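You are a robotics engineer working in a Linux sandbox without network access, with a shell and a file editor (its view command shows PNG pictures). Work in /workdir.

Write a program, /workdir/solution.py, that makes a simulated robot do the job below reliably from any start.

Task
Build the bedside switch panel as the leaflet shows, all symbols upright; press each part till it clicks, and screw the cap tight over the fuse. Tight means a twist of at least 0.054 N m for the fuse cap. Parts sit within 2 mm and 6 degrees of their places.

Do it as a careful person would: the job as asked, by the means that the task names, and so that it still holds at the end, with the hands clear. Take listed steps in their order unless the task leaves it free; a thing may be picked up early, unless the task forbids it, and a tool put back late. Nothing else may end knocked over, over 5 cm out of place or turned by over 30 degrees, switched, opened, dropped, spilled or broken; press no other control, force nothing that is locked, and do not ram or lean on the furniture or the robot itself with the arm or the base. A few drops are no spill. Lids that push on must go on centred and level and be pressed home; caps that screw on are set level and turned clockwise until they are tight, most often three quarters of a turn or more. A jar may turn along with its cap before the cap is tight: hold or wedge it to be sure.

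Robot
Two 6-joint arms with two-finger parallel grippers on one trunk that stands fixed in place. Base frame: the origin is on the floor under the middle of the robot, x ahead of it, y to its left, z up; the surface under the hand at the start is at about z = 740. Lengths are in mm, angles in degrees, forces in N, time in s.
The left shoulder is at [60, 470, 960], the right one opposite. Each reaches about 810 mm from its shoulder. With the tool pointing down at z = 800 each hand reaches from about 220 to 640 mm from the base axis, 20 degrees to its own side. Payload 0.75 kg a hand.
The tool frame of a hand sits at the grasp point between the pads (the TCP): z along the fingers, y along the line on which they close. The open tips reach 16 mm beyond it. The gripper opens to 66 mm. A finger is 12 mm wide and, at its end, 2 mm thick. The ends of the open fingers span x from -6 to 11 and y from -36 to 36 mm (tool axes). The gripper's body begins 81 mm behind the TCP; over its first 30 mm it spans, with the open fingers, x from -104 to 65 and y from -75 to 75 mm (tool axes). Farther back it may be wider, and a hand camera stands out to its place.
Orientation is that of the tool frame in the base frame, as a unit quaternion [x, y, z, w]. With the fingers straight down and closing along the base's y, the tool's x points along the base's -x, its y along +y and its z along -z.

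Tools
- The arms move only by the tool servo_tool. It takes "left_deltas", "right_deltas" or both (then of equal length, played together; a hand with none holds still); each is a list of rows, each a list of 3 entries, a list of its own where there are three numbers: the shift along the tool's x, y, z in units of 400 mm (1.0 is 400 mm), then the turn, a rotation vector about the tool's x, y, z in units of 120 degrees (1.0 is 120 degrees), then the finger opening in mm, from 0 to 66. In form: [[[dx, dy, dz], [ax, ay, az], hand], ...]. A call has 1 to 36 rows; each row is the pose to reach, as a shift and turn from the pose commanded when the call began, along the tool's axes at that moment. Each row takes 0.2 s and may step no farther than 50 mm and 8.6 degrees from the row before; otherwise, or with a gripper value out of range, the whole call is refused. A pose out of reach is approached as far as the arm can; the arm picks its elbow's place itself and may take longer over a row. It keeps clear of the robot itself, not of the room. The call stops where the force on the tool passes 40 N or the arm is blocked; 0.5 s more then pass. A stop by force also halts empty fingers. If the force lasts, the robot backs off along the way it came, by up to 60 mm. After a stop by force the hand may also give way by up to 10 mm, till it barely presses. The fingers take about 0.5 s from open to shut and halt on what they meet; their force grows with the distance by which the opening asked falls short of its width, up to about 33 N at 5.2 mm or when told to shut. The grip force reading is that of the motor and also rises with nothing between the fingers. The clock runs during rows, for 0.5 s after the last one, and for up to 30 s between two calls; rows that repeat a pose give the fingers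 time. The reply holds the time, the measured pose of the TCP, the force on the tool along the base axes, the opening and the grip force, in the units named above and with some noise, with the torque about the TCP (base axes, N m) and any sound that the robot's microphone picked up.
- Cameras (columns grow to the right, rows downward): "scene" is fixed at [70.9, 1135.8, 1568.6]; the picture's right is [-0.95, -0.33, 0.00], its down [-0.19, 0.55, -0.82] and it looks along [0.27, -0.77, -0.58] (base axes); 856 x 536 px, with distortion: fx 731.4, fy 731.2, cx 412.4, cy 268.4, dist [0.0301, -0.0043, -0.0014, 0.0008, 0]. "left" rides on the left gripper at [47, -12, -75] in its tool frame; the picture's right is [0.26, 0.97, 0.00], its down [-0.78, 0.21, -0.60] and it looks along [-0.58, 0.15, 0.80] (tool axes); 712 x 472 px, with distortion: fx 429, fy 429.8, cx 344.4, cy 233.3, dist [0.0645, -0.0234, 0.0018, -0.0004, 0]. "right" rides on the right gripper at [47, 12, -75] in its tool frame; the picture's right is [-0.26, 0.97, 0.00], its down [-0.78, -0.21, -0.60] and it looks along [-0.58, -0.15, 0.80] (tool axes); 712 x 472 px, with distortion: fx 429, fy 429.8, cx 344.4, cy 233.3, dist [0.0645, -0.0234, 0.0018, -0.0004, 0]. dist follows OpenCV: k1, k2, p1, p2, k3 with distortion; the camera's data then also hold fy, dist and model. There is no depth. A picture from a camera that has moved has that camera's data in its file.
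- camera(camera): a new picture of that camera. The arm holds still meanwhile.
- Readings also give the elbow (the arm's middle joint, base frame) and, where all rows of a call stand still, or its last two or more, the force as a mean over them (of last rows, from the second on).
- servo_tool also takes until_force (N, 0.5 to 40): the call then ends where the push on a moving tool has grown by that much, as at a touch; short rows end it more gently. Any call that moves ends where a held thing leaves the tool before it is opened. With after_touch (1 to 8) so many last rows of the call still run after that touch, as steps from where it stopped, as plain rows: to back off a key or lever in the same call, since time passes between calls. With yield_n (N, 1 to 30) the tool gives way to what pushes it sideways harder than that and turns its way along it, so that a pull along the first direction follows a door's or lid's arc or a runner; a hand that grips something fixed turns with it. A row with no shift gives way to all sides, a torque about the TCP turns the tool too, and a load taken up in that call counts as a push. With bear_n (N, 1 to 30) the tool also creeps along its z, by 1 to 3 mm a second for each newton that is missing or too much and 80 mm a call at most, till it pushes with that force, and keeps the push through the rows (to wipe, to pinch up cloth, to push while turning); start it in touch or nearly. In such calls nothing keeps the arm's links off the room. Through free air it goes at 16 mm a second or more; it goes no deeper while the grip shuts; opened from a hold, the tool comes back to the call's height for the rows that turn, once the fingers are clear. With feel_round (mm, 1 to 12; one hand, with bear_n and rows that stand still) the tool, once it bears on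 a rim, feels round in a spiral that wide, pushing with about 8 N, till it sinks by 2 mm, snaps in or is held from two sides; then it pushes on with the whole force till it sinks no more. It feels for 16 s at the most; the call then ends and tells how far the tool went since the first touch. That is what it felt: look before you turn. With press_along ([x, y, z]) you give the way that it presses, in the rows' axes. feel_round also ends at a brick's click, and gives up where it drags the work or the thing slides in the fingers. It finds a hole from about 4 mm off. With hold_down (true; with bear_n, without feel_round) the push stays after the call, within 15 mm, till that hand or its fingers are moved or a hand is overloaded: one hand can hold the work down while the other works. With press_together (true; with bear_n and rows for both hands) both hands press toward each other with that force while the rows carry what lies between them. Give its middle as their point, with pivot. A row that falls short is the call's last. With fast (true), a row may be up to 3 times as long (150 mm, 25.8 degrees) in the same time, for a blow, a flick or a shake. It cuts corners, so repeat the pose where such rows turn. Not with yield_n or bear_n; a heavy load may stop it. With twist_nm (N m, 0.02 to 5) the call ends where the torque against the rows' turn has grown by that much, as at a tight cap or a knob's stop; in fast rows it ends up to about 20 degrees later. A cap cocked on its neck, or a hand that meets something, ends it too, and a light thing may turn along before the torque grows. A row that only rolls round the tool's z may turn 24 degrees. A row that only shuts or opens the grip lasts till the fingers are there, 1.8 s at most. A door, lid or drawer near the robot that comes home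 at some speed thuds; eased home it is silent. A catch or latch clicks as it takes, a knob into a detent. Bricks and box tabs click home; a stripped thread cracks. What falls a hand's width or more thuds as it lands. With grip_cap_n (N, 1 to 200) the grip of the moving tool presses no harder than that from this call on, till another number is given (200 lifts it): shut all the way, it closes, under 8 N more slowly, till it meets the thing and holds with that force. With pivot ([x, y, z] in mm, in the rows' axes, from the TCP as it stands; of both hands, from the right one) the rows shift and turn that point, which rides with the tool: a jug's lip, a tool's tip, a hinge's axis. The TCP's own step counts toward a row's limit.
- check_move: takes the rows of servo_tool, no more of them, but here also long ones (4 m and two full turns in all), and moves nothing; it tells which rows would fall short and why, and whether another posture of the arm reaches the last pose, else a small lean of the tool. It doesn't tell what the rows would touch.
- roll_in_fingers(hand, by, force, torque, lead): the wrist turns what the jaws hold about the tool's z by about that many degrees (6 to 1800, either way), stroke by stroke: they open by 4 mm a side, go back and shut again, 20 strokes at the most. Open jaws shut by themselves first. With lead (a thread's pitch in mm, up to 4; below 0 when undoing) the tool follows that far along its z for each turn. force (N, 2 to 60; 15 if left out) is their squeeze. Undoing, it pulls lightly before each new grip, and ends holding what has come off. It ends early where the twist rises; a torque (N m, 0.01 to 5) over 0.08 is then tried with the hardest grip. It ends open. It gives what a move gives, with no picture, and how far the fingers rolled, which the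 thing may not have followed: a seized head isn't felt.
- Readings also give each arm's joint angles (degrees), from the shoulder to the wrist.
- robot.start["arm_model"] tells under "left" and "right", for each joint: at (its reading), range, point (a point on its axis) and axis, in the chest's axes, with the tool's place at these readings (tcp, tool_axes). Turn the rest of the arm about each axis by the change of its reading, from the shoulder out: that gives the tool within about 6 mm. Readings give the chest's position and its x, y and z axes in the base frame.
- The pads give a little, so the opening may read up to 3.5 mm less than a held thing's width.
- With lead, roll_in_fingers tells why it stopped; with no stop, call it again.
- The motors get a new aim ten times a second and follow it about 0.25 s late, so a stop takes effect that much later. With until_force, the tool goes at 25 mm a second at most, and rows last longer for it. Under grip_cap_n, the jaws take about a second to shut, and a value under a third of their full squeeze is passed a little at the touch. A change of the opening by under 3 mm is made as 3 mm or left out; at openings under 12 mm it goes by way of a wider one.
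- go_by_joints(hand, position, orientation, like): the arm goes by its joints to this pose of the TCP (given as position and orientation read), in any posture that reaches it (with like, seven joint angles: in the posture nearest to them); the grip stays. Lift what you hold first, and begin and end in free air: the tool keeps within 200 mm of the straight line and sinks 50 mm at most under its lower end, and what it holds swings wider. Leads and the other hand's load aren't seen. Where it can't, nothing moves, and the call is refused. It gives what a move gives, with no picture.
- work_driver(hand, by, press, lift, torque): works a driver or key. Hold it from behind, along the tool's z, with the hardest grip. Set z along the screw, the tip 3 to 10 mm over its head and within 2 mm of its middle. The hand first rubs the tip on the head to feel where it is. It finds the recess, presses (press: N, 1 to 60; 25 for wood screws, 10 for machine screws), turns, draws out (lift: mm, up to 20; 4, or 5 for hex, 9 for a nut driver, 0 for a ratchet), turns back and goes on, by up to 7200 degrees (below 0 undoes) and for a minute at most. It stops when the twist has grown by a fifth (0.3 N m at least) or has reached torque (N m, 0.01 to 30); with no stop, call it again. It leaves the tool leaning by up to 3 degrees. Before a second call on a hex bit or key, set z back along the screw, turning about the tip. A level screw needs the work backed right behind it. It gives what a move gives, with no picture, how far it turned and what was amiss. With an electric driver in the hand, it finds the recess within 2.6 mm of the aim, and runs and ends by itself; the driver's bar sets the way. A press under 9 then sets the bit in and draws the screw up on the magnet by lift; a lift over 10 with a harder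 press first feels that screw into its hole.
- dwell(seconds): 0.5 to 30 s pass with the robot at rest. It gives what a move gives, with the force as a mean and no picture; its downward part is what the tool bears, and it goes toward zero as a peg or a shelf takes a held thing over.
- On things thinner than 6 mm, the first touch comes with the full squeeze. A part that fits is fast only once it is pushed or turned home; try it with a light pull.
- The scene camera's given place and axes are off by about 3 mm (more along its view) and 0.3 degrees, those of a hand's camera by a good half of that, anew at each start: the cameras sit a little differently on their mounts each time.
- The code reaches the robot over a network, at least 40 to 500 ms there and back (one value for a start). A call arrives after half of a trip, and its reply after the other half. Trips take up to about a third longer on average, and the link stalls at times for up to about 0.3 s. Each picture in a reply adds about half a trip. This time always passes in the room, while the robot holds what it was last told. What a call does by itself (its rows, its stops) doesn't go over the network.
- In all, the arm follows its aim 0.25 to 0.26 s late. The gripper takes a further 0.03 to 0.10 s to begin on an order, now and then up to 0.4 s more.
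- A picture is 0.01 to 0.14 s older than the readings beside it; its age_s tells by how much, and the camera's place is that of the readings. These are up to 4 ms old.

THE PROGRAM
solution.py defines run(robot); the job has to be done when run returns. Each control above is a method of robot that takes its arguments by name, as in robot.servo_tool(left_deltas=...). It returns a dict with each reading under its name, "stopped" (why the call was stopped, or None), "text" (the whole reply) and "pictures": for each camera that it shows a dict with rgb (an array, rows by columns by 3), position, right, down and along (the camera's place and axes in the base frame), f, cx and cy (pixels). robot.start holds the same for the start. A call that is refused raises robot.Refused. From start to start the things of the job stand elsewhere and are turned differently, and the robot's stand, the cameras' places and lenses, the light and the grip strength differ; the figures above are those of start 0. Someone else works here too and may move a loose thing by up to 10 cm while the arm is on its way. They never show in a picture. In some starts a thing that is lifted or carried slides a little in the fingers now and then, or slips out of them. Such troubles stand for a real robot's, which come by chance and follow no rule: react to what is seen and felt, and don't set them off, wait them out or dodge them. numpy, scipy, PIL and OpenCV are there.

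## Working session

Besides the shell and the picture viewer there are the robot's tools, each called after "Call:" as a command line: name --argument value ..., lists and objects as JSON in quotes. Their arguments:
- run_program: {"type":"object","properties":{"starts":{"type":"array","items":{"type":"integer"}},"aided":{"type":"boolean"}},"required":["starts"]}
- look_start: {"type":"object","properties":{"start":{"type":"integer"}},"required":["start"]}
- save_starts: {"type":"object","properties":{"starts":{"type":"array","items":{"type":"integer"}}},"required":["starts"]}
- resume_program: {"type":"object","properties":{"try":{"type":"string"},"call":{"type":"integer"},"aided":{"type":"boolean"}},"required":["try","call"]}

Start 0 reads:
time_s: 0.0
left_position: [459.8, 333.2, 1009.1]
left_orientation: [0.0, 1.0, 0.003, -0.008]
left_contact_force: [0.0, 0.9, 0.1]
left_wrist_torque: [0.01, 0.03, 0.04]
left_gripper_width: 65.9
left_grip_force: 0.1
left_joint angles: [18.9, 13.4, 0.0, 82.3, 0.0, 85.3, 18.8]
left_elbow: [180.0, 429.1, 1238.1]
right_position: [339.2, -94.6, 985.9]
right_orientation: [-0.003, 1.0, -0.007, -0.005]
right_contact_force: [1.0, -0.6, -0.3]
right_wrist_torque: [-0.04, -0.02, 0.01]
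right_gripper_width: 65.9
right_grip_force: 0.1
right_joint angles: [53.4, 23.1, 0.0, 72.0, 0.0, 85.9, 53.1]
right_elbow: [162.9, -332.0, 1213.1]
chest position: [0.1, -0.1, 959.9]
chest axes: [[1.0, 0.0, 0.0], [0.0, 1.0, 0.0], [0.0, 0.0, 1.0]]
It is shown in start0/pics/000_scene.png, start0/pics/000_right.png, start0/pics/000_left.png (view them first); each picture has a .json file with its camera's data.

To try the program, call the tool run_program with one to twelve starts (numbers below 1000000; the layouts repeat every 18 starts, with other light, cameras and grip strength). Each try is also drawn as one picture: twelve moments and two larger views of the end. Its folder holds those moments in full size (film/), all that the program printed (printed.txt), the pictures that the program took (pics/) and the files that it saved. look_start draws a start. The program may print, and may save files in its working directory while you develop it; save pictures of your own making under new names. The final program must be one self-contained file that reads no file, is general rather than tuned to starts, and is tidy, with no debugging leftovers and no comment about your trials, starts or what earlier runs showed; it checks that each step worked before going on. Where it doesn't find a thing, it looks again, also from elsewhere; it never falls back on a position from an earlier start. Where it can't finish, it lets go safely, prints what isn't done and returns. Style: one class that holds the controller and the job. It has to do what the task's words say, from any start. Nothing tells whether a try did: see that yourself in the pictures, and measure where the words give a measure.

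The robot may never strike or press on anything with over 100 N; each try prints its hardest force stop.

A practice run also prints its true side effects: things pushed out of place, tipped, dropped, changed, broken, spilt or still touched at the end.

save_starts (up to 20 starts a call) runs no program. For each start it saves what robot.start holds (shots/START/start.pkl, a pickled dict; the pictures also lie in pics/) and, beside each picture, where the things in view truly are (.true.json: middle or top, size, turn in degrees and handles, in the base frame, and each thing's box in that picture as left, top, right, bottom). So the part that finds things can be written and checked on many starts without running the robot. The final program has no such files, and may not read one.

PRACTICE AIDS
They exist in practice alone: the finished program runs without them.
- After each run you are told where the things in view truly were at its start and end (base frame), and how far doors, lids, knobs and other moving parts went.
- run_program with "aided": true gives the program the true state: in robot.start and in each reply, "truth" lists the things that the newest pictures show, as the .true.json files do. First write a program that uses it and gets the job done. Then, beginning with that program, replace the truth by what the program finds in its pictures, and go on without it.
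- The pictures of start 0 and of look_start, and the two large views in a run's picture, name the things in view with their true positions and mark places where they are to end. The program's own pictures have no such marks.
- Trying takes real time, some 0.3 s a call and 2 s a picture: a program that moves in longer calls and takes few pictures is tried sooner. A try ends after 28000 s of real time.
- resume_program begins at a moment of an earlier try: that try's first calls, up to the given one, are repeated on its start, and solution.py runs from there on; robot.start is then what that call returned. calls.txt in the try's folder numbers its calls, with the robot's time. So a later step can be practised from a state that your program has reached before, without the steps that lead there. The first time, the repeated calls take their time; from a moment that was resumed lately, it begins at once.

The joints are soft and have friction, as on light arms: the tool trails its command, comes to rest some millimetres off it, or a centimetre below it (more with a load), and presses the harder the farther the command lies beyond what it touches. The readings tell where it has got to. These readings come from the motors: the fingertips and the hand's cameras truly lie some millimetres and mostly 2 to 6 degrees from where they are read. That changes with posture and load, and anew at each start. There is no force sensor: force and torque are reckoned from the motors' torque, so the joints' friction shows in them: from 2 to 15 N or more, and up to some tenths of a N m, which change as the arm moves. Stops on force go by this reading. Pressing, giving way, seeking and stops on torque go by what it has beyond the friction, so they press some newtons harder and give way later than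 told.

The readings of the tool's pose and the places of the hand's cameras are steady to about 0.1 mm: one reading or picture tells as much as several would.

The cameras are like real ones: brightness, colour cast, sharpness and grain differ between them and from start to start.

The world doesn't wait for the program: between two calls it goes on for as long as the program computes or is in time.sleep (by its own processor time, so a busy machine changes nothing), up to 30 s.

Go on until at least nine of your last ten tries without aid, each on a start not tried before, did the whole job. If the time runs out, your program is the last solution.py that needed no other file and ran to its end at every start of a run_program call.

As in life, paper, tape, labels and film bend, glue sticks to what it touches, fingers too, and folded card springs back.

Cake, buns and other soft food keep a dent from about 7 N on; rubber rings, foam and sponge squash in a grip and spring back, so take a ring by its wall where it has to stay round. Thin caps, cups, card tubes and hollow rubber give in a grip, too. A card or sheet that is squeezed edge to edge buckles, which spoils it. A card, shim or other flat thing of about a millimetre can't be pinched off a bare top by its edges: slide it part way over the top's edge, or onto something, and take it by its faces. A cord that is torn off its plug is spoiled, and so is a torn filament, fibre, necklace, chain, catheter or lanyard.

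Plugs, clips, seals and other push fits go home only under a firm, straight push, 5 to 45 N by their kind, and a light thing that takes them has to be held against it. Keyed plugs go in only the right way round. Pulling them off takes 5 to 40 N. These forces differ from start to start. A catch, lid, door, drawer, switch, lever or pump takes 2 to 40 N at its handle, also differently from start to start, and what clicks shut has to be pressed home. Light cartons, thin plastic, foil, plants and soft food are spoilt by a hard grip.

```bash
cd /workdir; ls -laR . | head -50; cat start0/pics/*.json; nproc; free -g; python3 -V; pip list 2>/dev/null
```

```text
.:
total 16
drwxr-xr-x  4 agent agent 4096 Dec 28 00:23 .
drwxr-xr-x 22 root  root  4096 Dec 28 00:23 ..
drwxr-xr-x  2 agent agent 4096 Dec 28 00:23 pics
drwxr-xr-x  3 agent agent 4096 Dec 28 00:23 start0

./pics:
total 8
drwxr-xr-x 2 agent agent 4096 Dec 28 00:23 .
drwxr-xr-x 4 agent agent 4096 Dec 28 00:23 ..

./start0:
total 12
drwxr-xr-x 3 agent agent 4096 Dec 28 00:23 .
drwxr-xr-x 4 agent agent 4096 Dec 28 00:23 ..
drwxr-xr-x 2 agent agent 4096 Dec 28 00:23 pics

./start0/pics:
total 1556
drwxr-xr-x 2 agent agent   4096 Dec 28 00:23 .
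drwxr-xr-x 3 agent agent   4096 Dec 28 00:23 ..
-rw-r--r-- 1 agent agent    274 Jan  1  1970 000_left.json
-rw-r--r-- 1 agent agent 516885 Jan  1  1970 000_left.png
-rw-r--r-- 1 agent agent    276 Jan  1  1970 000_right.json
-rw-r--r-- 1 agent agent 410360 Jan  1  1970 000_right.png
-rw-r--r-- 1 agent agent    275 Jan  1  1970 000_scene.json
-rw-r--r-- 1 agent agent 635095 Jan  1  1970 000_scene.png
{"position": [414.2, 320.5, 1084.9], "right": [-0.255, 0.9669, 0.0091], "down": [0.7852, 0.2016, 0.5855], "along": [0.5643, 0.1564, -0.8106], "f": 429.0, "cx": 344.4, "cy": 233.3, "fy": 429.8, "dist": [0.0645, -0.0234, 0.0018, -0.0004, 0], "model": "radial", "age_s": 0.032}{"position": [293.3, -80.9, 1061.3], "right": [0.2523, 0.9675, -0.0151], "down": [0.7831, -0.195, 0.5906], "along": [0.5685, -0.1608, -0.8068], "f": 429.0, "cx": 344.4, "cy": 233.3, "fy": 429.8, "dist": [0.0645, -0.0234, 0.0018, -0.0004, 0], "model": "radial", "age_s": 0.025}{"position": [70.9, 1135.8, 1568.6], "right": [-0.9455, -0.3256, 0.0], "down": [-0.1882, 0.5465, -0.8161], "along": [0.2657, -0.7716, -0.578], "f": 731.4, "cx": 412.4, "cy": 268.4, "fy": 731.2, "dist": [0.0301, -0.0043, -0.0014, 0.0008, 0], "model": "radial", "age_s": 0.093}2
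               total        used        free      shared  buff/cache   available
Mem:               3           0           3           0           0           3
Swap:              0           0           0
Python 3.13.15
```

View /workdir/start0/pics/000_scene.png

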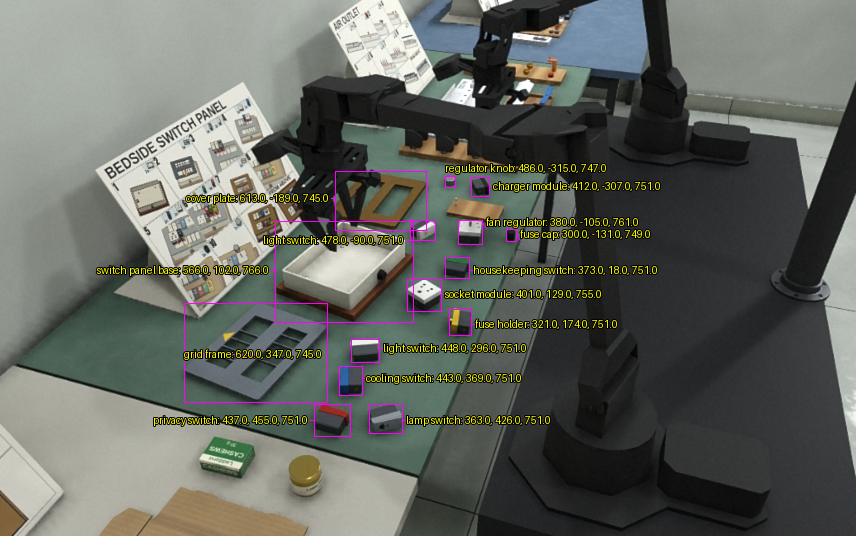

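View /workdir/start0/pics/000_right.png

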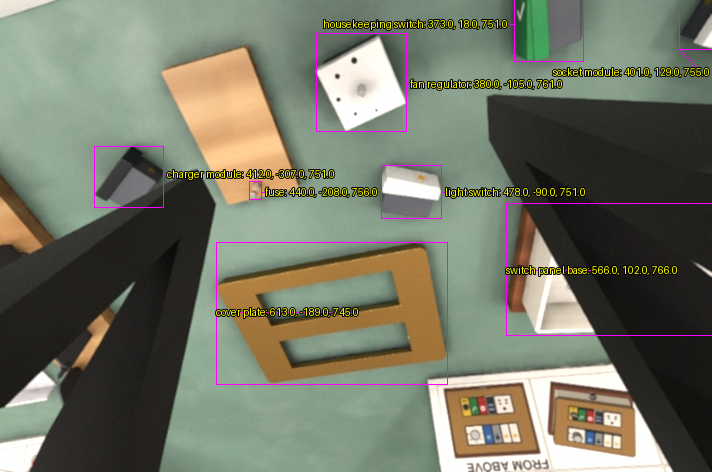

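View /workdir/start0/pics/000_left.png

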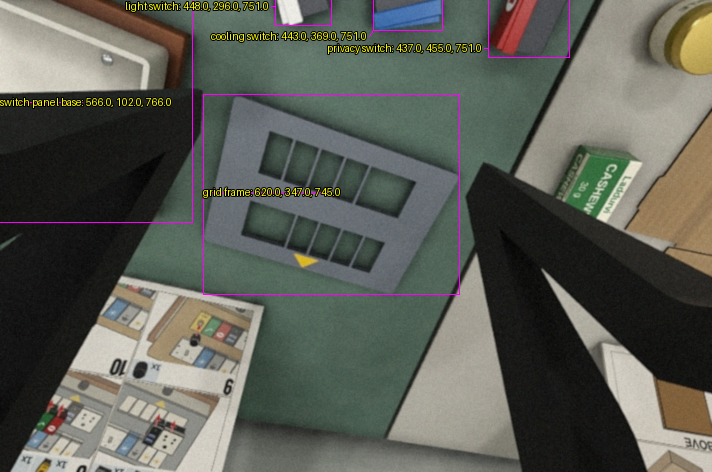

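Call:
save_starts --starts '[0,1,2,3,4,5,6,7,8,9,10,11,12,13,14,15,16,17]'

```text
shots/0: start.pkl, pics/000_scene.true.json, pics/000_right.true.json, pics/000_left.true.json
shots/1: start.pkl, pics/000_scene.true.json, pics/000_right.true.json, pics/000_left.true.json
shots/2: start.pkl, pics/000_scene.true.json, pics/000_right.true.json, pics/000_left.true.json
shots/3: start.pkl, pics/000_scene.true.json, pics/000_right.true.json, pics/000_left.true.json
shots/4: start.pkl, pics/000_scene.true.json, pics/000_right.true.json, pics/000_left.true.json
shots/5: start.pkl, pics/000_scene.true.json, pics/000_right.true.json, pics/000_left.true.json
shots/6: start.pkl, pics/000_scene.true.json, pics/000_right.true.json, pics/000_left.true.json
shots/7: start.pkl, pics/000_scene.true.json, pics/000_right.true.json, pics/000_left.true.json
shots/8: start.pkl, pics/000_scene.true.json, pics/000_right.true.json, pics/000_left.true.json
shots/9: start.pkl, pics/000_scene.true.json, pics/000_right.true.json, pics/000_left.true.json
shots/10: start.pkl, pics/000_scene.true.json, pics/000_right.true.json, pics/000_left.true.json
shots/11: start.pkl, pics/000_scene.true.json, pics/000_right.true.json, pics/000_left.true.json
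shots/12: start.pkl, pics/000_scene.true.json, pics/000_right.true.json, pics/000_left.true.json
shots/13: start.pkl, pics/000_scene.true.json, pics/000_right.true.json, pics/000_left.true.json
shots/14: start.pkl, pics/000_scene.true.json, pics/000_right.true.json, pics/000_left.true.json
shots/15: start.pkl, pics/000_scene.true.json, pics/000_right.true.json, pics/000_left.true.json
shots/16: start.pkl, pics/000_scene.true.json, pics/000_right.true.json, pics/000_left.true.json
shots/17: start.pkl, pics/000_scene.true.json, pics/000_right.true.json, pics/000_left.true.json
```

Call:
look_start --start 1

```text
time_s: 0.0
left_position: [346.0, 282.3, 980.9]
left_orientation: [0.001, 1.0, 0.004, -0.006]
left_contact_force: [0.1, 0.8, -0.5]
left_wrist_torque: [-0.01, -0.04, 0.03]
left_gripper_width: 65.9
left_grip_force: 0.0
left_joint angles: [33.2, -0.7, 0.0, 106.2, 0.1, 75.4, 33.1]
left_elbow: [107.2, 439.0, 1260.9]
right_position: [289.1, 5.4, 1039.6]
right_orientation: [-0.002, 1.0, -0.008, -0.003]
right_contact_force: [0.1, 0.5, 0.7]
right_wrist_torque: [-0.01, 0.0, 0.0]
right_gripper_width: 65.9
right_grip_force: 0.1
right_joint angles: [64.3, 43.1, 0.0, 27.3, 0.0, 110.6, 64.1]
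right_elbow: [168.0, -245.8, 1139.1]
chest position: [0.1, 0.1, 960.1]
chest axes: [[1.0, 0.0, 0.0], [0.0, 1.0, 0.0], [0.0, 0.0, 1.0]]
pictures: runs/002_start1/pics/000_scene.png, runs/002_start1/pics/000_right.png, runs/002_start1/pics/000_left.png
```

```bash
cd /workdir; ls -R shots/0; cat shots/0/pics/000_scene.true.json; echo; python3 -c "
import pickle
d=pickle.load(open('shots/0/start.pkl','rb'))
for k,v in d.items():
    if k=='pictures':
        for c,p in v.items(): print(c,{a:(b if a!='rgb' else b.shape) for a,b in p.items()})
    else: print(k,repr(v))
"; python3 -c "
import cv2,scipy,numpy,PIL;print(cv2.__version__,scipy.__version__,numpy.__version__,PIL.__version__)
import pkgutil; print([m.name for m in pkgutil.iter_modules() if not m.name.startswith('_')][-400:])"; which gcc g++ cc clang
```

```text
shots/0:
pics
start.pkl

shots/0/pics:
000_left.json
000_left.png
000_left.true.json
000_right.json
000_right.png
000_right.true.json
000_scene.json
000_scene.png
000_scene.true.json
{"time_s": 0.0, "things": [{"name": "switch panel base", "centre": [566.0, 102.0, 766.0], "size": [216.0, 172.0, 52.0], "yaw": -100.0, "tilt": 0, "foot_top_z": [740.0, 792.0], "box": [275, 221, 413, 322]}, {"name": "fuse", "centre": [440.0, -208.0, 756.0], "size": [5.0, 5.0, 25.0], "yaw": -90.0, "tilt": 0, "foot_top_z": [744.0, 769.0]}, {"name": "grid frame", "centre": [620.0, 347.0, 745.0], "size": [198.0, 148.0, 11.0], "yaw": 82.0, "tilt": 0, "foot_top_z": [740.0, 751.0], "box": [184, 303, 327, 402]}, {"name": "light switch", "centre": [448.0, 296.0, 751.0], "size": [22.0, 45.0, 35.0], "yaw": 116.0, "tilt": 86, "foot_top_z": [739.0, 763.0], "box": [351, 339, 379, 362]}, {"name": "light switch", "centre": [478.0, -90.0, 751.0], "size": [22.0, 45.0, 35.0], "yaw": -23.0, "tilt":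 86, "foot_top_z": [739.0, 763.0], "box": [410, 220, 435, 240]}, {"name": "lamp switch", "centre": [363.0, 426.0, 751.0], "size": [22.0, 45.0, 35.0], "yaw": -50.0, "tilt": 86, "foot_top_z": [739.0, 763.0], "box": [369, 404, 402, 433]}, {"name": "cooling switch", "centre": [443.0, 369.0, 751.0], "size": [22.0, 45.0, 35.0], "yaw": -157.0, "tilt": 86, "foot_top_z": [739.0, 763.0], "box": [339, 366, 362, 395]}, {"name": "fan regulator", "centre": [380.0, -105.0, 761.0], "size": [45.0, 45.0, 42.0], "yaw": -169.0, "tilt": 0, "foot_top_z": [740.0, 782.0], "box": [458, 220, 482, 244]}, {"name": "socket module", "centre": [401.0, 129.0, 755.0], "size": [45.0, 45.0, 31.0], "yaw": -27.0, "tilt": 0, "foot_top_z": [740.0, 771.0], "box": [407, 279, 441, 311]}, {"name": "charger module", "centre": [412.0, -307.0, 751.0], "size": [22.0, 45.0, 31.0], "yaw": 31.0, "tilt": 86, "foot_top_z": [739.0, 763.0], "box": [471, 177, 489, 196]}, {"name": "privacy switch", "centre": [437.0, 455.0, 751.0], "size": [22.0, 45.0, 35.0], "yaw": 90.0, "tilt": 86, "foot_top_z": [739.0, 763.0], "box": [314, 404, 350, 436]}, {"name": "housekeeping switch", "centre": [373.0, 18.0, 751.0], "size": [22.0, 45.0, 35.0], "yaw": 93.0, "tilt": 86, "foot_top_z": [739.0, 763.0], "box": [445, 257, 469, 278]}, {"name": "fuse holder", "centre": [321.0, 174.0, 751.0], "size": [22.0, 45.0, 36.0], "yaw": -169.0, "tilt": 86, "foot_top_z": [739.0, 763.0], "box": [449, 309, 471, 335]}, {"name": "fuse cap", "centre": [300.0, -131.0, 749.0], "size": [18.0, 18.0, 19.0], "yaw": -77.0, "tilt": 0, "foot_top_z": [740.0, 759.0], "box": [506, 229, 516, 241]}, {"name": "cover plate", "centre": [613.0, -189.0, 745.0], "size": [206.0, 156.0, 10.0], "yaw": 89.0, "tilt": 0, "foot_top_z": [740.0, 750.0], "box": [335, 171, 426, 230]}, {"name":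 "regulator knob", "centre": [486.0, -315.0, 747.0], "size": [24.0, 24.0, 15.0], "yaw": 172.0, "tilt": 0, "foot_top_z": [740.0, 755.0], "box": [445, 176, 455, 187]}]}
stopped None
text 'time_s: 0.0\nleft_position: [459.8, 333.2, 1009.1]\nleft_orientation: [0.0, 1.0, 0.003, -0.008]\nleft_contact_force: [0.0, 0.9, 0.1]\nleft_wrist_torque: [0.01, 0.03, 0.04]\nleft_gripper_width: 65.9\nleft_grip_force: 0.1\nleft_joint angles: [18.9, 13.4, 0.0, 82.3, 0.0, 85.3, 18.8]\nleft_elbow: [180.0, 429.1, 1238.1]\nright_position: [339.2, -94.6, 985.9]\nright_orientation: [-0.003, 1.0, -0.007, -0.005]\nright_contact_force: [1.0, -0.6, -0.3]\nright_wrist_torque: [-0.04, -0.02, 0.01]\nright_gripper_width: 65.9\nright_grip_force: 0.1\nright_joint angles: [53.4, 23.1, 0.0, 72.0, 0.0, 85.9, 53.1]\nright_elbow: [162.9, -332.0, 1213.1]\nchest position: [0.1, -0.1, 959.9]\nchest axes: [[1.0, 0.0, 0.0], [0.0, 1.0, 0.0], [0.0, 0.0, 1.0]]'
time_s 0.0
left_position [459.8, 333.2, 1009.1]
left_orientation [0.0, 1.0, 0.003, -0.008]
left_contact_force [0.0, 0.9, 0.1]
left_wrist_torque [0.01, 0.03, 0.04]
left_gripper_width 65.9
left_grip_force 0.1
left_joint angles [18.9, 13.4, 0.0, 82.3, 0.0, 85.3, 18.8]
left_elbow [180.0, 429.1, 1238.1]
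right_position [339.2, -94.6, 985.9]
right_orientation [-0.003, 1.0, -0.007, -0.005]
right_contact_force [1.0, -0.6, -0.3]
right_wrist_torque [-0.04, -0.02, 0.01]
right_gripper_width 65.9
right_grip_force 0.1
right_joint angles [53.4, 23.1, 0.0, 72.0, 0.0, 85.9, 53.1]
right_elbow [162.9, -332.0, 1213.1]
chest position [0.1, -0.1, 959.9]
chest axes [[1.0, 0.0, 0.0], [0.0, 1.0, 0.0], [0.0, 0.0, 1.0]]
scene {'position': array([  70.9, 1135.8, 1568.6]), 'right': array([-0.9455, -0.3256,  0.    ]), 'down': array([-0.1882,  0.5465, -0.8161]), 'along': array([ 0.2657, -0.7716, -0.578 ]), 'f': 731.4, 'cx': 412.4, 'cy': 268.4, 'fy': 731.2, 'dist': array([ 0.0301, -0.0043, -0.0014,  0.0008,  0.    ]), 'model': 'radial', 'age_s': 0.093, 'rgb': (536, 856, 3)}
right {'position': array([ 293.3,  -80.9, 1061.3]), 'right': array([ 0.2523,  0.9675, -0.0151]), 'down': array([ 0.7831, -0.195 ,  0.5906]), 'along': array([ 0.5685, -0.1608, -0.8068]), 'f': 429.0, 'cx': 344.4, 'cy': 233.3, 'fy': 429.8, 'dist': array([ 0.0645, -0.0234,  0.0018, -0.0004,  0.    ]), 'model': 'radial', 'age_s': 0.025, 'rgb': (472, 712, 3)}
left {'position': array([ 414.2,  320.5, 1084.9]), 'right': array([-0.255 ,  0.9669,  0.0091]), 'down': array([0.7852, 0.2016, 0.5855]), 'along': array([ 0.5643,  0.1564, -0.8106]), 'f': 429.0, 'cx': 344.4, 'cy': 233.3, 'fy': 429.8, 'dist': array([ 0.0645, -0.0234,  0.0018, -0.0004,  0.    ]), 'model': 'radial', 'age_s': 0.032, 'rgb': (472, 712, 3)}
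arm_model {'left': {'at': [18.86, 13.37, 0.0, 82.27, 0.05, 85.29, 18.81], 'range': [[-175.0, 175.0], [-104.0, 70.0], [0.0, 0.0], [2.0, 178.0], [-175.0, 175.0], [-105.0, 126.0], [-175.0, 175.0]], 'point': [[60.0, 470.0, -48.1], [60.0, 470.0, 0.0], [60.0, 470.0, 0.0], [180.5, 428.8, 278.1], [368.8, 364.5, 258.5], [463.0, 332.3, 248.6], [461.3, 332.8, 143.9]], 'axis': [[0.0, 0.0, -1.0], [0.3233, 0.9463, 0.0], [0.0, 0.0, 0.0], [0.3233, 0.9463, 0.0], [-0.9417, 0.3218, 0.0982], [0.3233, 0.9463, -0.0009], [0.0156, -0.0044, 0.9999]], 'slides': [False, False, False, False, False, False, False], 'tcp': [459.9, 333.2, 48.9], 'tool_axes': [[-0.9999, 0.0001, 0.0148], [0.0002, 1.0, 0.0044], [-0.0148, 0.0044, -0.9999]]}, 'right': {'at': [53.36, 23.1, 0.0, 72.04, 0.03, 85.86, 53.06], 'range': [[-175.0, 175.0], [-104.0, 70.0], [0.0, 0.0], [2.0, 178.0], [-175.0, 175.0], [-105.0, 126.0], [-175.0, 175.0]], 'point': [[60.0, -470.0, -48.0], [60.0, -470.0, 0.0], [60.0, -470.0, 0.0], [162.9, -331.6, 252.6], [281.8, -171.8, 234.7], [341.2, -91.8, 225.7], [340.1, -93.3, 121.0]], 'axis': [[0.0, 0.0, 1.0], [-0.8024, 0.5967, 0.0], [0.0, 0.0, 0.0], [-0.8024, 0.5967, 0.0], [0.5943, 0.7992, -0.0895], [-0.8024, 0.5968, 0.0006], [-0.0108, -0.0136, -0.9998]], 'slides': [False, False, False, False, False, False, False], 'tcp': [339.1, -94.6, 26.0], 'tool_axes': [[-0.9999, -0.0044, 0.0101], [-0.0046, 0.9999, -0.0135], [-0.0101, -0.0136, -0.9999]]}}
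4.12.0 1.16.1 2.3.5 12.3.0
['cv2', 'robot_link', 'abc', 'antigravity', 'argparse', 'ast', 'asyncio', 'base64', 'bdb', 'bisect', 'bz2', 'cProfile', 'calendar', 'cmd', 'code', 'codecs', 'codeop', 'collections', 'colorsys', 'compileall', 'concurrent', 'configparser', 'contextlib', 'contextvars', 'copy', 'copyreg', 'csv', 'ctypes', 'curses', 'dataclasses', 'datetime', 'dbm', 'decimal', 'difflib', 'dis', 'doctest', 'email', 'encodings', 'ensurepip', 'enum', 'filecmp', 'fileinput', 'fnmatch', 'fractions', 'ftplib', 'functools', 'genericpath', 'getopt', 'getpass', 'gettext', 'glob', 'graphlib', 'gzip', 'hashlib', 'heapq', 'hmac', 'html', 'http', 'idlelib', 'imaplib', 'importlib', 'inspect', 'io', 'ipaddress', 'json', 'keyword', 'linecache', 'locale', 'logging', 'lzma', 'mailbox', 'mimetypes', 'modulefinder', 'multiprocessing', 'netrc', 'ntpath', 'nturl2path', 'numbers', 'opcode', 'operator', 'optparse', 'os', 'pathlib', 'pdb', 'pickle', 'pickletools', 'pkgutil', 'platform', 'plistlib', 'poplib', 'posixpath', 'pprint', 'profile', 'pstats', 'pty', 'py_compile', 'pyclbr', 'pydoc', 'pydoc_data', 'queue', 'quopri', 'random', 're', 'reprlib', 'rlcompleter', 'runpy', 'sched', 'secrets', 'selectors', 'shelve', 'shlex', 'shutil', 'signal', 'site', 'smtplib', 'socket', 'socketserver', 'sqlite3', 'sre_compile', 'sre_constants', 'sre_parse', 'ssl', 'stat', 'statistics', 'string', 'stringprep', 'struct', 'subprocess', 'symtable', 'sysconfig', 'tabnanny', 'tarfile', 'tempfile', 'test', 'textwrap', 'this', 'threading', 'timeit', 'tkinter', 'token', 'tokenize', 'tomllib', 'trace', 'traceback', 'tracemalloc', 'tty', 'turtle', 'turtledemo', 'types', 'typing', 'unittest', 'urllib', 'uuid', 'venv', 'warnings', 'wave', 'weakref', 'webbrowser', 'wsgiref', 'xml', 'xmlrpc', 'zipapp', 'zipfile', 'zipimport',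 'zoneinfo', 'array', 'binascii', 'cmath', 'fcntl', 'grp', 'math', 'mmap', 'pyexpat', 'readline', 'resource', 'select', 'syslog', 'termios', 'unicodedata', 'xxlimited', 'xxlimited_35', 'xxsubtype', 'zlib', 'OpenGL', 'PIL', 'absl', 'etils', 'fsspec', 'glfw', 'importlib_resources', 'mujoco', 'numpy', 'scipy', 'typing_extensions', 'zipp']which: no gcc in (/usr/local/sbin:/usr/local/bin:/usr/sbin:/usr/bin:/sbin:/bin)
which: no g++ in (/usr/local/sbin:/usr/local/bin:/usr/sbin:/usr/bin:/sbin:/bin)
which: no cc in (/usr/local/sbin:/usr/local/bin:/usr/sbin:/usr/bin:/sbin:/bin)
which: no clang in (/usr/local/sbin:/usr/local/bin:/usr/sbin:/usr/bin:/sbin:/bin)
```

View /workdir/runs/002_start1/pics/000_scene.png

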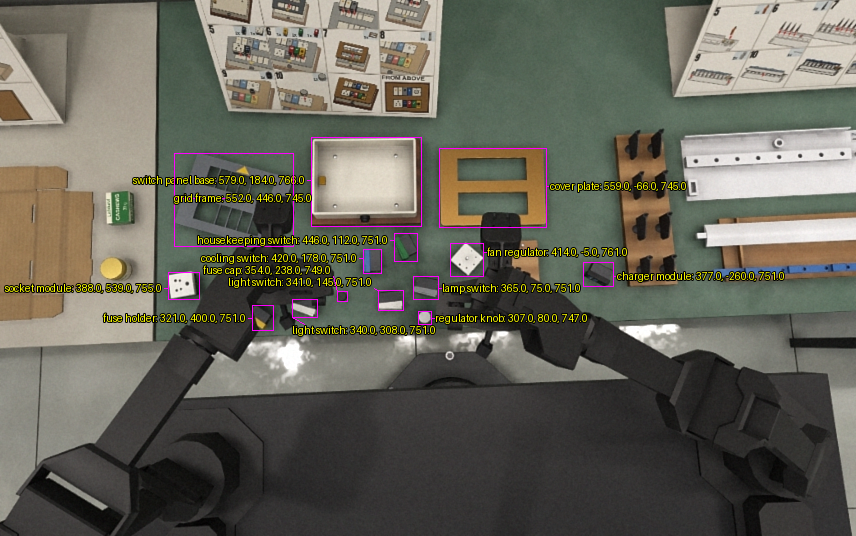

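```bash
cd /workdir; mkdir -p v; cat > mont.py <<'E'
import cv2,numpy as np,sys
def mont(ims,cols,w=None,labels=None):
    ims=[cv2.imread(i) if isinstance(i,str) else i for i in ims]
    if w: ims=[cv2.resize(i,(w,int(i.shape[0]*w/i.shape[1])),interpolation=cv2.INTER_AREA if w<i.shape[1] else cv2.INTER_CUBIC) for i in ims]
    H=max(i.shape[0] for i in ims);W=max(i.shape[1] for i in ims)
    rows=(len(ims)+cols-1)//cols
    o=np.zeros((rows*H,cols*W,3),np.uint8)
    for k,i in enumerate(ims):
        if i.ndim==2:i=cv2.cvtColor(i,cv2.COLOR_GRAY2BGR)
        i=i.copy()
        if labels: cv2.putText(i,str(labels[k]),(4,16),0,0.5,(0,255,255),1,cv2.LINE_AA)
        o[k//cols*H:k//cols*H+i.shape[0],k%cols*W:k%cols*W+i.shape[1]]=i
    return o
if __name__=='__main__':
    out,cols,w=sys.argv[1],int(sys.argv[2]),int(sys.argv[3])
    cv2.imwrite(out,mont(sys.argv[4:],cols,w or None,[a.split('/')[-1][:-4] if a.count('runs') else a for a in sys.argv[4:]]))
E
python3 mont.py v/a.png 3 660 $(for i in 0 1 2 3 4 5 6 7 8; do echo shots/$i/pics/000_scene.png; done)
python3 mont.py v/b.png 3 660 $(for i in 9 10 11 12 13 14 15 16 17; do echo shots/$i/pics/000_scene.png; done)
python3 - <<'E'
import json,pickle
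for i in range(18):
    d=pickle.load(open(f'shots/{i}/start.pkl','rb'))
    p=d['pictures']
    print(i,p['scene']['position'],p['scene']['f'],p['scene']['rgb'].shape,p['left']['f'],p['right']['f'],p['left']['rgb'].shape,d['chest position'],d['arm_model']['left']['point'][1],d['arm_model']['right']['point'][1],d['left_position'],d['right_position'])
E
```

```text
0 [  70.9 1135.8 1568.6] 731.4 (536, 856, 3) 429.0 429.0 (472, 712, 3) [0.1, -0.1, 959.9] [60.0, 470.0, 0.0] [60.0, -470.0, 0.0] [459.8, 333.2, 1009.1] [339.2, -94.6, 985.9]
1 [ 257.3   99.8 1834.4] 561.6 (536, 856, 3) 429.0 429.0 (472, 712, 3) [0.1, 0.1, 960.1] [60.0, 470.0, 0.0] [60.0, -470.0, 0.0] [346.0, 282.3, 980.9] [289.1, 5.4, 1039.6]
2 [   9.4 -828.3 1407.4] 665.7 (536, 856, 3) 429.0 429.0 (472, 712, 3) [0.1, -0.1, 960.0] [60.0, 470.0, 0.0] [60.0, -470.0, 0.0] [380.0, 241.8, 985.4] [276.0, -82.7, 1044.9]
3 [ 179.2  816.4 1412.4] 614.3 (536, 856, 3) 429.0 429.0 (472, 712, 3) [0.0, -0.0, 960.0] [60.0, 470.0, 0.0] [60.0, -470.0, 0.0] [319.5, 150.6, 1036.0] [276.8, -81.3, 1042.4]
4 [-262.4 -791.5 1688.5] 731.4 (536, 856, 3) 429.0 429.0 (472, 712, 3) [-0.2, 0.3, 960.0] [60.0, 470.0, 0.0] [60.0, -470.0, 0.0] [416.1, 296.5, 1021.7] [350.6, -35.6, 977.4]
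5 [ 152.4 -770.5 1434.7] 714.1 (536, 856, 3) 429.0 429.0 (472, 712, 3) [-0.2, -0.0, 959.9] [60.0, 470.0, 0.0] [60.0, -470.0, 0.0] [357.2, 216.3, 979.4] [274.8, -87.4, 1056.1]
6 [ 174.2  698.  1495.4] 603.2 (536, 856, 3) 429.0 429.0 (472, 712, 3) [-0.0, -0.0, 960.1] [60.0, 470.0, 0.0] [60.0, -470.0, 0.0] [281.2, 66.1, 1049.0] [372.7, -187.4, 1023.0]
7 [ 264.7 -886.2 1463.5] 730.4 (536, 856, 3) 429.0 429.0 (472, 712, 3) [0.1, -0.1, 959.9] [60.0, 470.0, 0.0] [60.0, -470.0, 0.0] [342.7, 83.8, 1040.8] [428.8, -291.3, 1017.0]
8 [  39.  1083.5 2246.8] 731.4 (536, 856, 3) 429.0 429.0 (472, 712, 3) [-0.2, -0.1, 960.0] [60.0, 470.0, 0.0] [60.0, -470.0, 0.0] [375.7, 182.1, 987.9] [341.8, -85.7, 1029.4]
9 [ 300.2 -692.7 1440.1] 694.2 (536, 856, 3) 429.0 429.0 (472, 712, 3) [-0.1, 0.1, 960.0] [60.0, 470.0, 0.0] [60.0, -470.0, 0.0] [375.3, 182.2, 976.8] [335.0, -110.5, 992.0]
10 [ -10.4  876.3 1433. ] 631.9 (536, 856, 3) 429.0 429.0 (472, 712, 3) [0.1, 0.0, 960.0] [60.0, 470.0, 0.0] [60.0, -470.0, 0.0] [300.3, 186.4, 1076.6] [339.9, -91.1, 995.7]
11 [ 286.4  762.7 1468. ] 600.0 (536, 856, 3) 429.0 429.0 (472, 712, 3) [0.1, -0.0, 959.9] [60.0, 470.0, 0.0] [60.0, -470.0, 0.0] [320.9, 147.2, 1064.2] [281.2, -63.8, 1036.5]
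12 [  160.  -1176.9  1699.8] 731.4 (536, 856, 3) 429.0 429.0 (472, 712, 3) [-0.2, -0.1, 960.0] [60.0, 470.0, 0.0] [60.0, -470.0, 0.0] [282.5, 58.3, 1051.6] [353.4, -284.9, 1085.6]
13 [ 176.6  860.2 1503.9] 675.2 (536, 856, 3) 429.0 429.0 (472, 712, 3) [-0.1, 0.0, 960.1] [60.0, 470.0, 0.0] [60.0, -470.0, 0.0] [384.5, 257.1, 1050.3] [286.1, -38.3, 1080.7]
14 [   31.  -1104.4  1759.7] 731.4 (536, 856, 3) 429.0 429.0 (472, 712, 3) [0.0, -0.1, 960.0] [60.0, 470.0, 0.0] [60.0, -470.0, 0.0] [278.9, 76.1, 1059.0] [360.6, -210.7, 1041.1]
15 [-114.  1030.2 2155.9] 731.4 (536, 856, 3) 429.0 429.0 (472, 712, 3) [0.0, 0.0, 959.8] [60.0, 470.0, 0.0] [60.0, -470.0, 0.0] [352.5, 223.9, 1017.1] [271.1, -98.1, 1060.1]
16 [ 154.4 -699.6 1405.1] 663.2 (536, 856, 3) 429.0 429.0 (472, 712, 3) [0.2, 0.1, 960.1] [60.0, 470.0, 0.0] [60.0, -470.0, 0.0] [324.5, 139.1, 1020.2] [331.4, -121.5, 1055.2]
17 [  11.3  833.5 1437.5] 675.7 (536, 856, 3) 429.0 429.0 (472, 712, 3) [0.2, -0.0, 959.9] [60.0, 470.0, 0.0] [60.0, -470.0, 0.0] [345.0, 235.7, 998.8] [344.7, -73.7, 1022.2]
```

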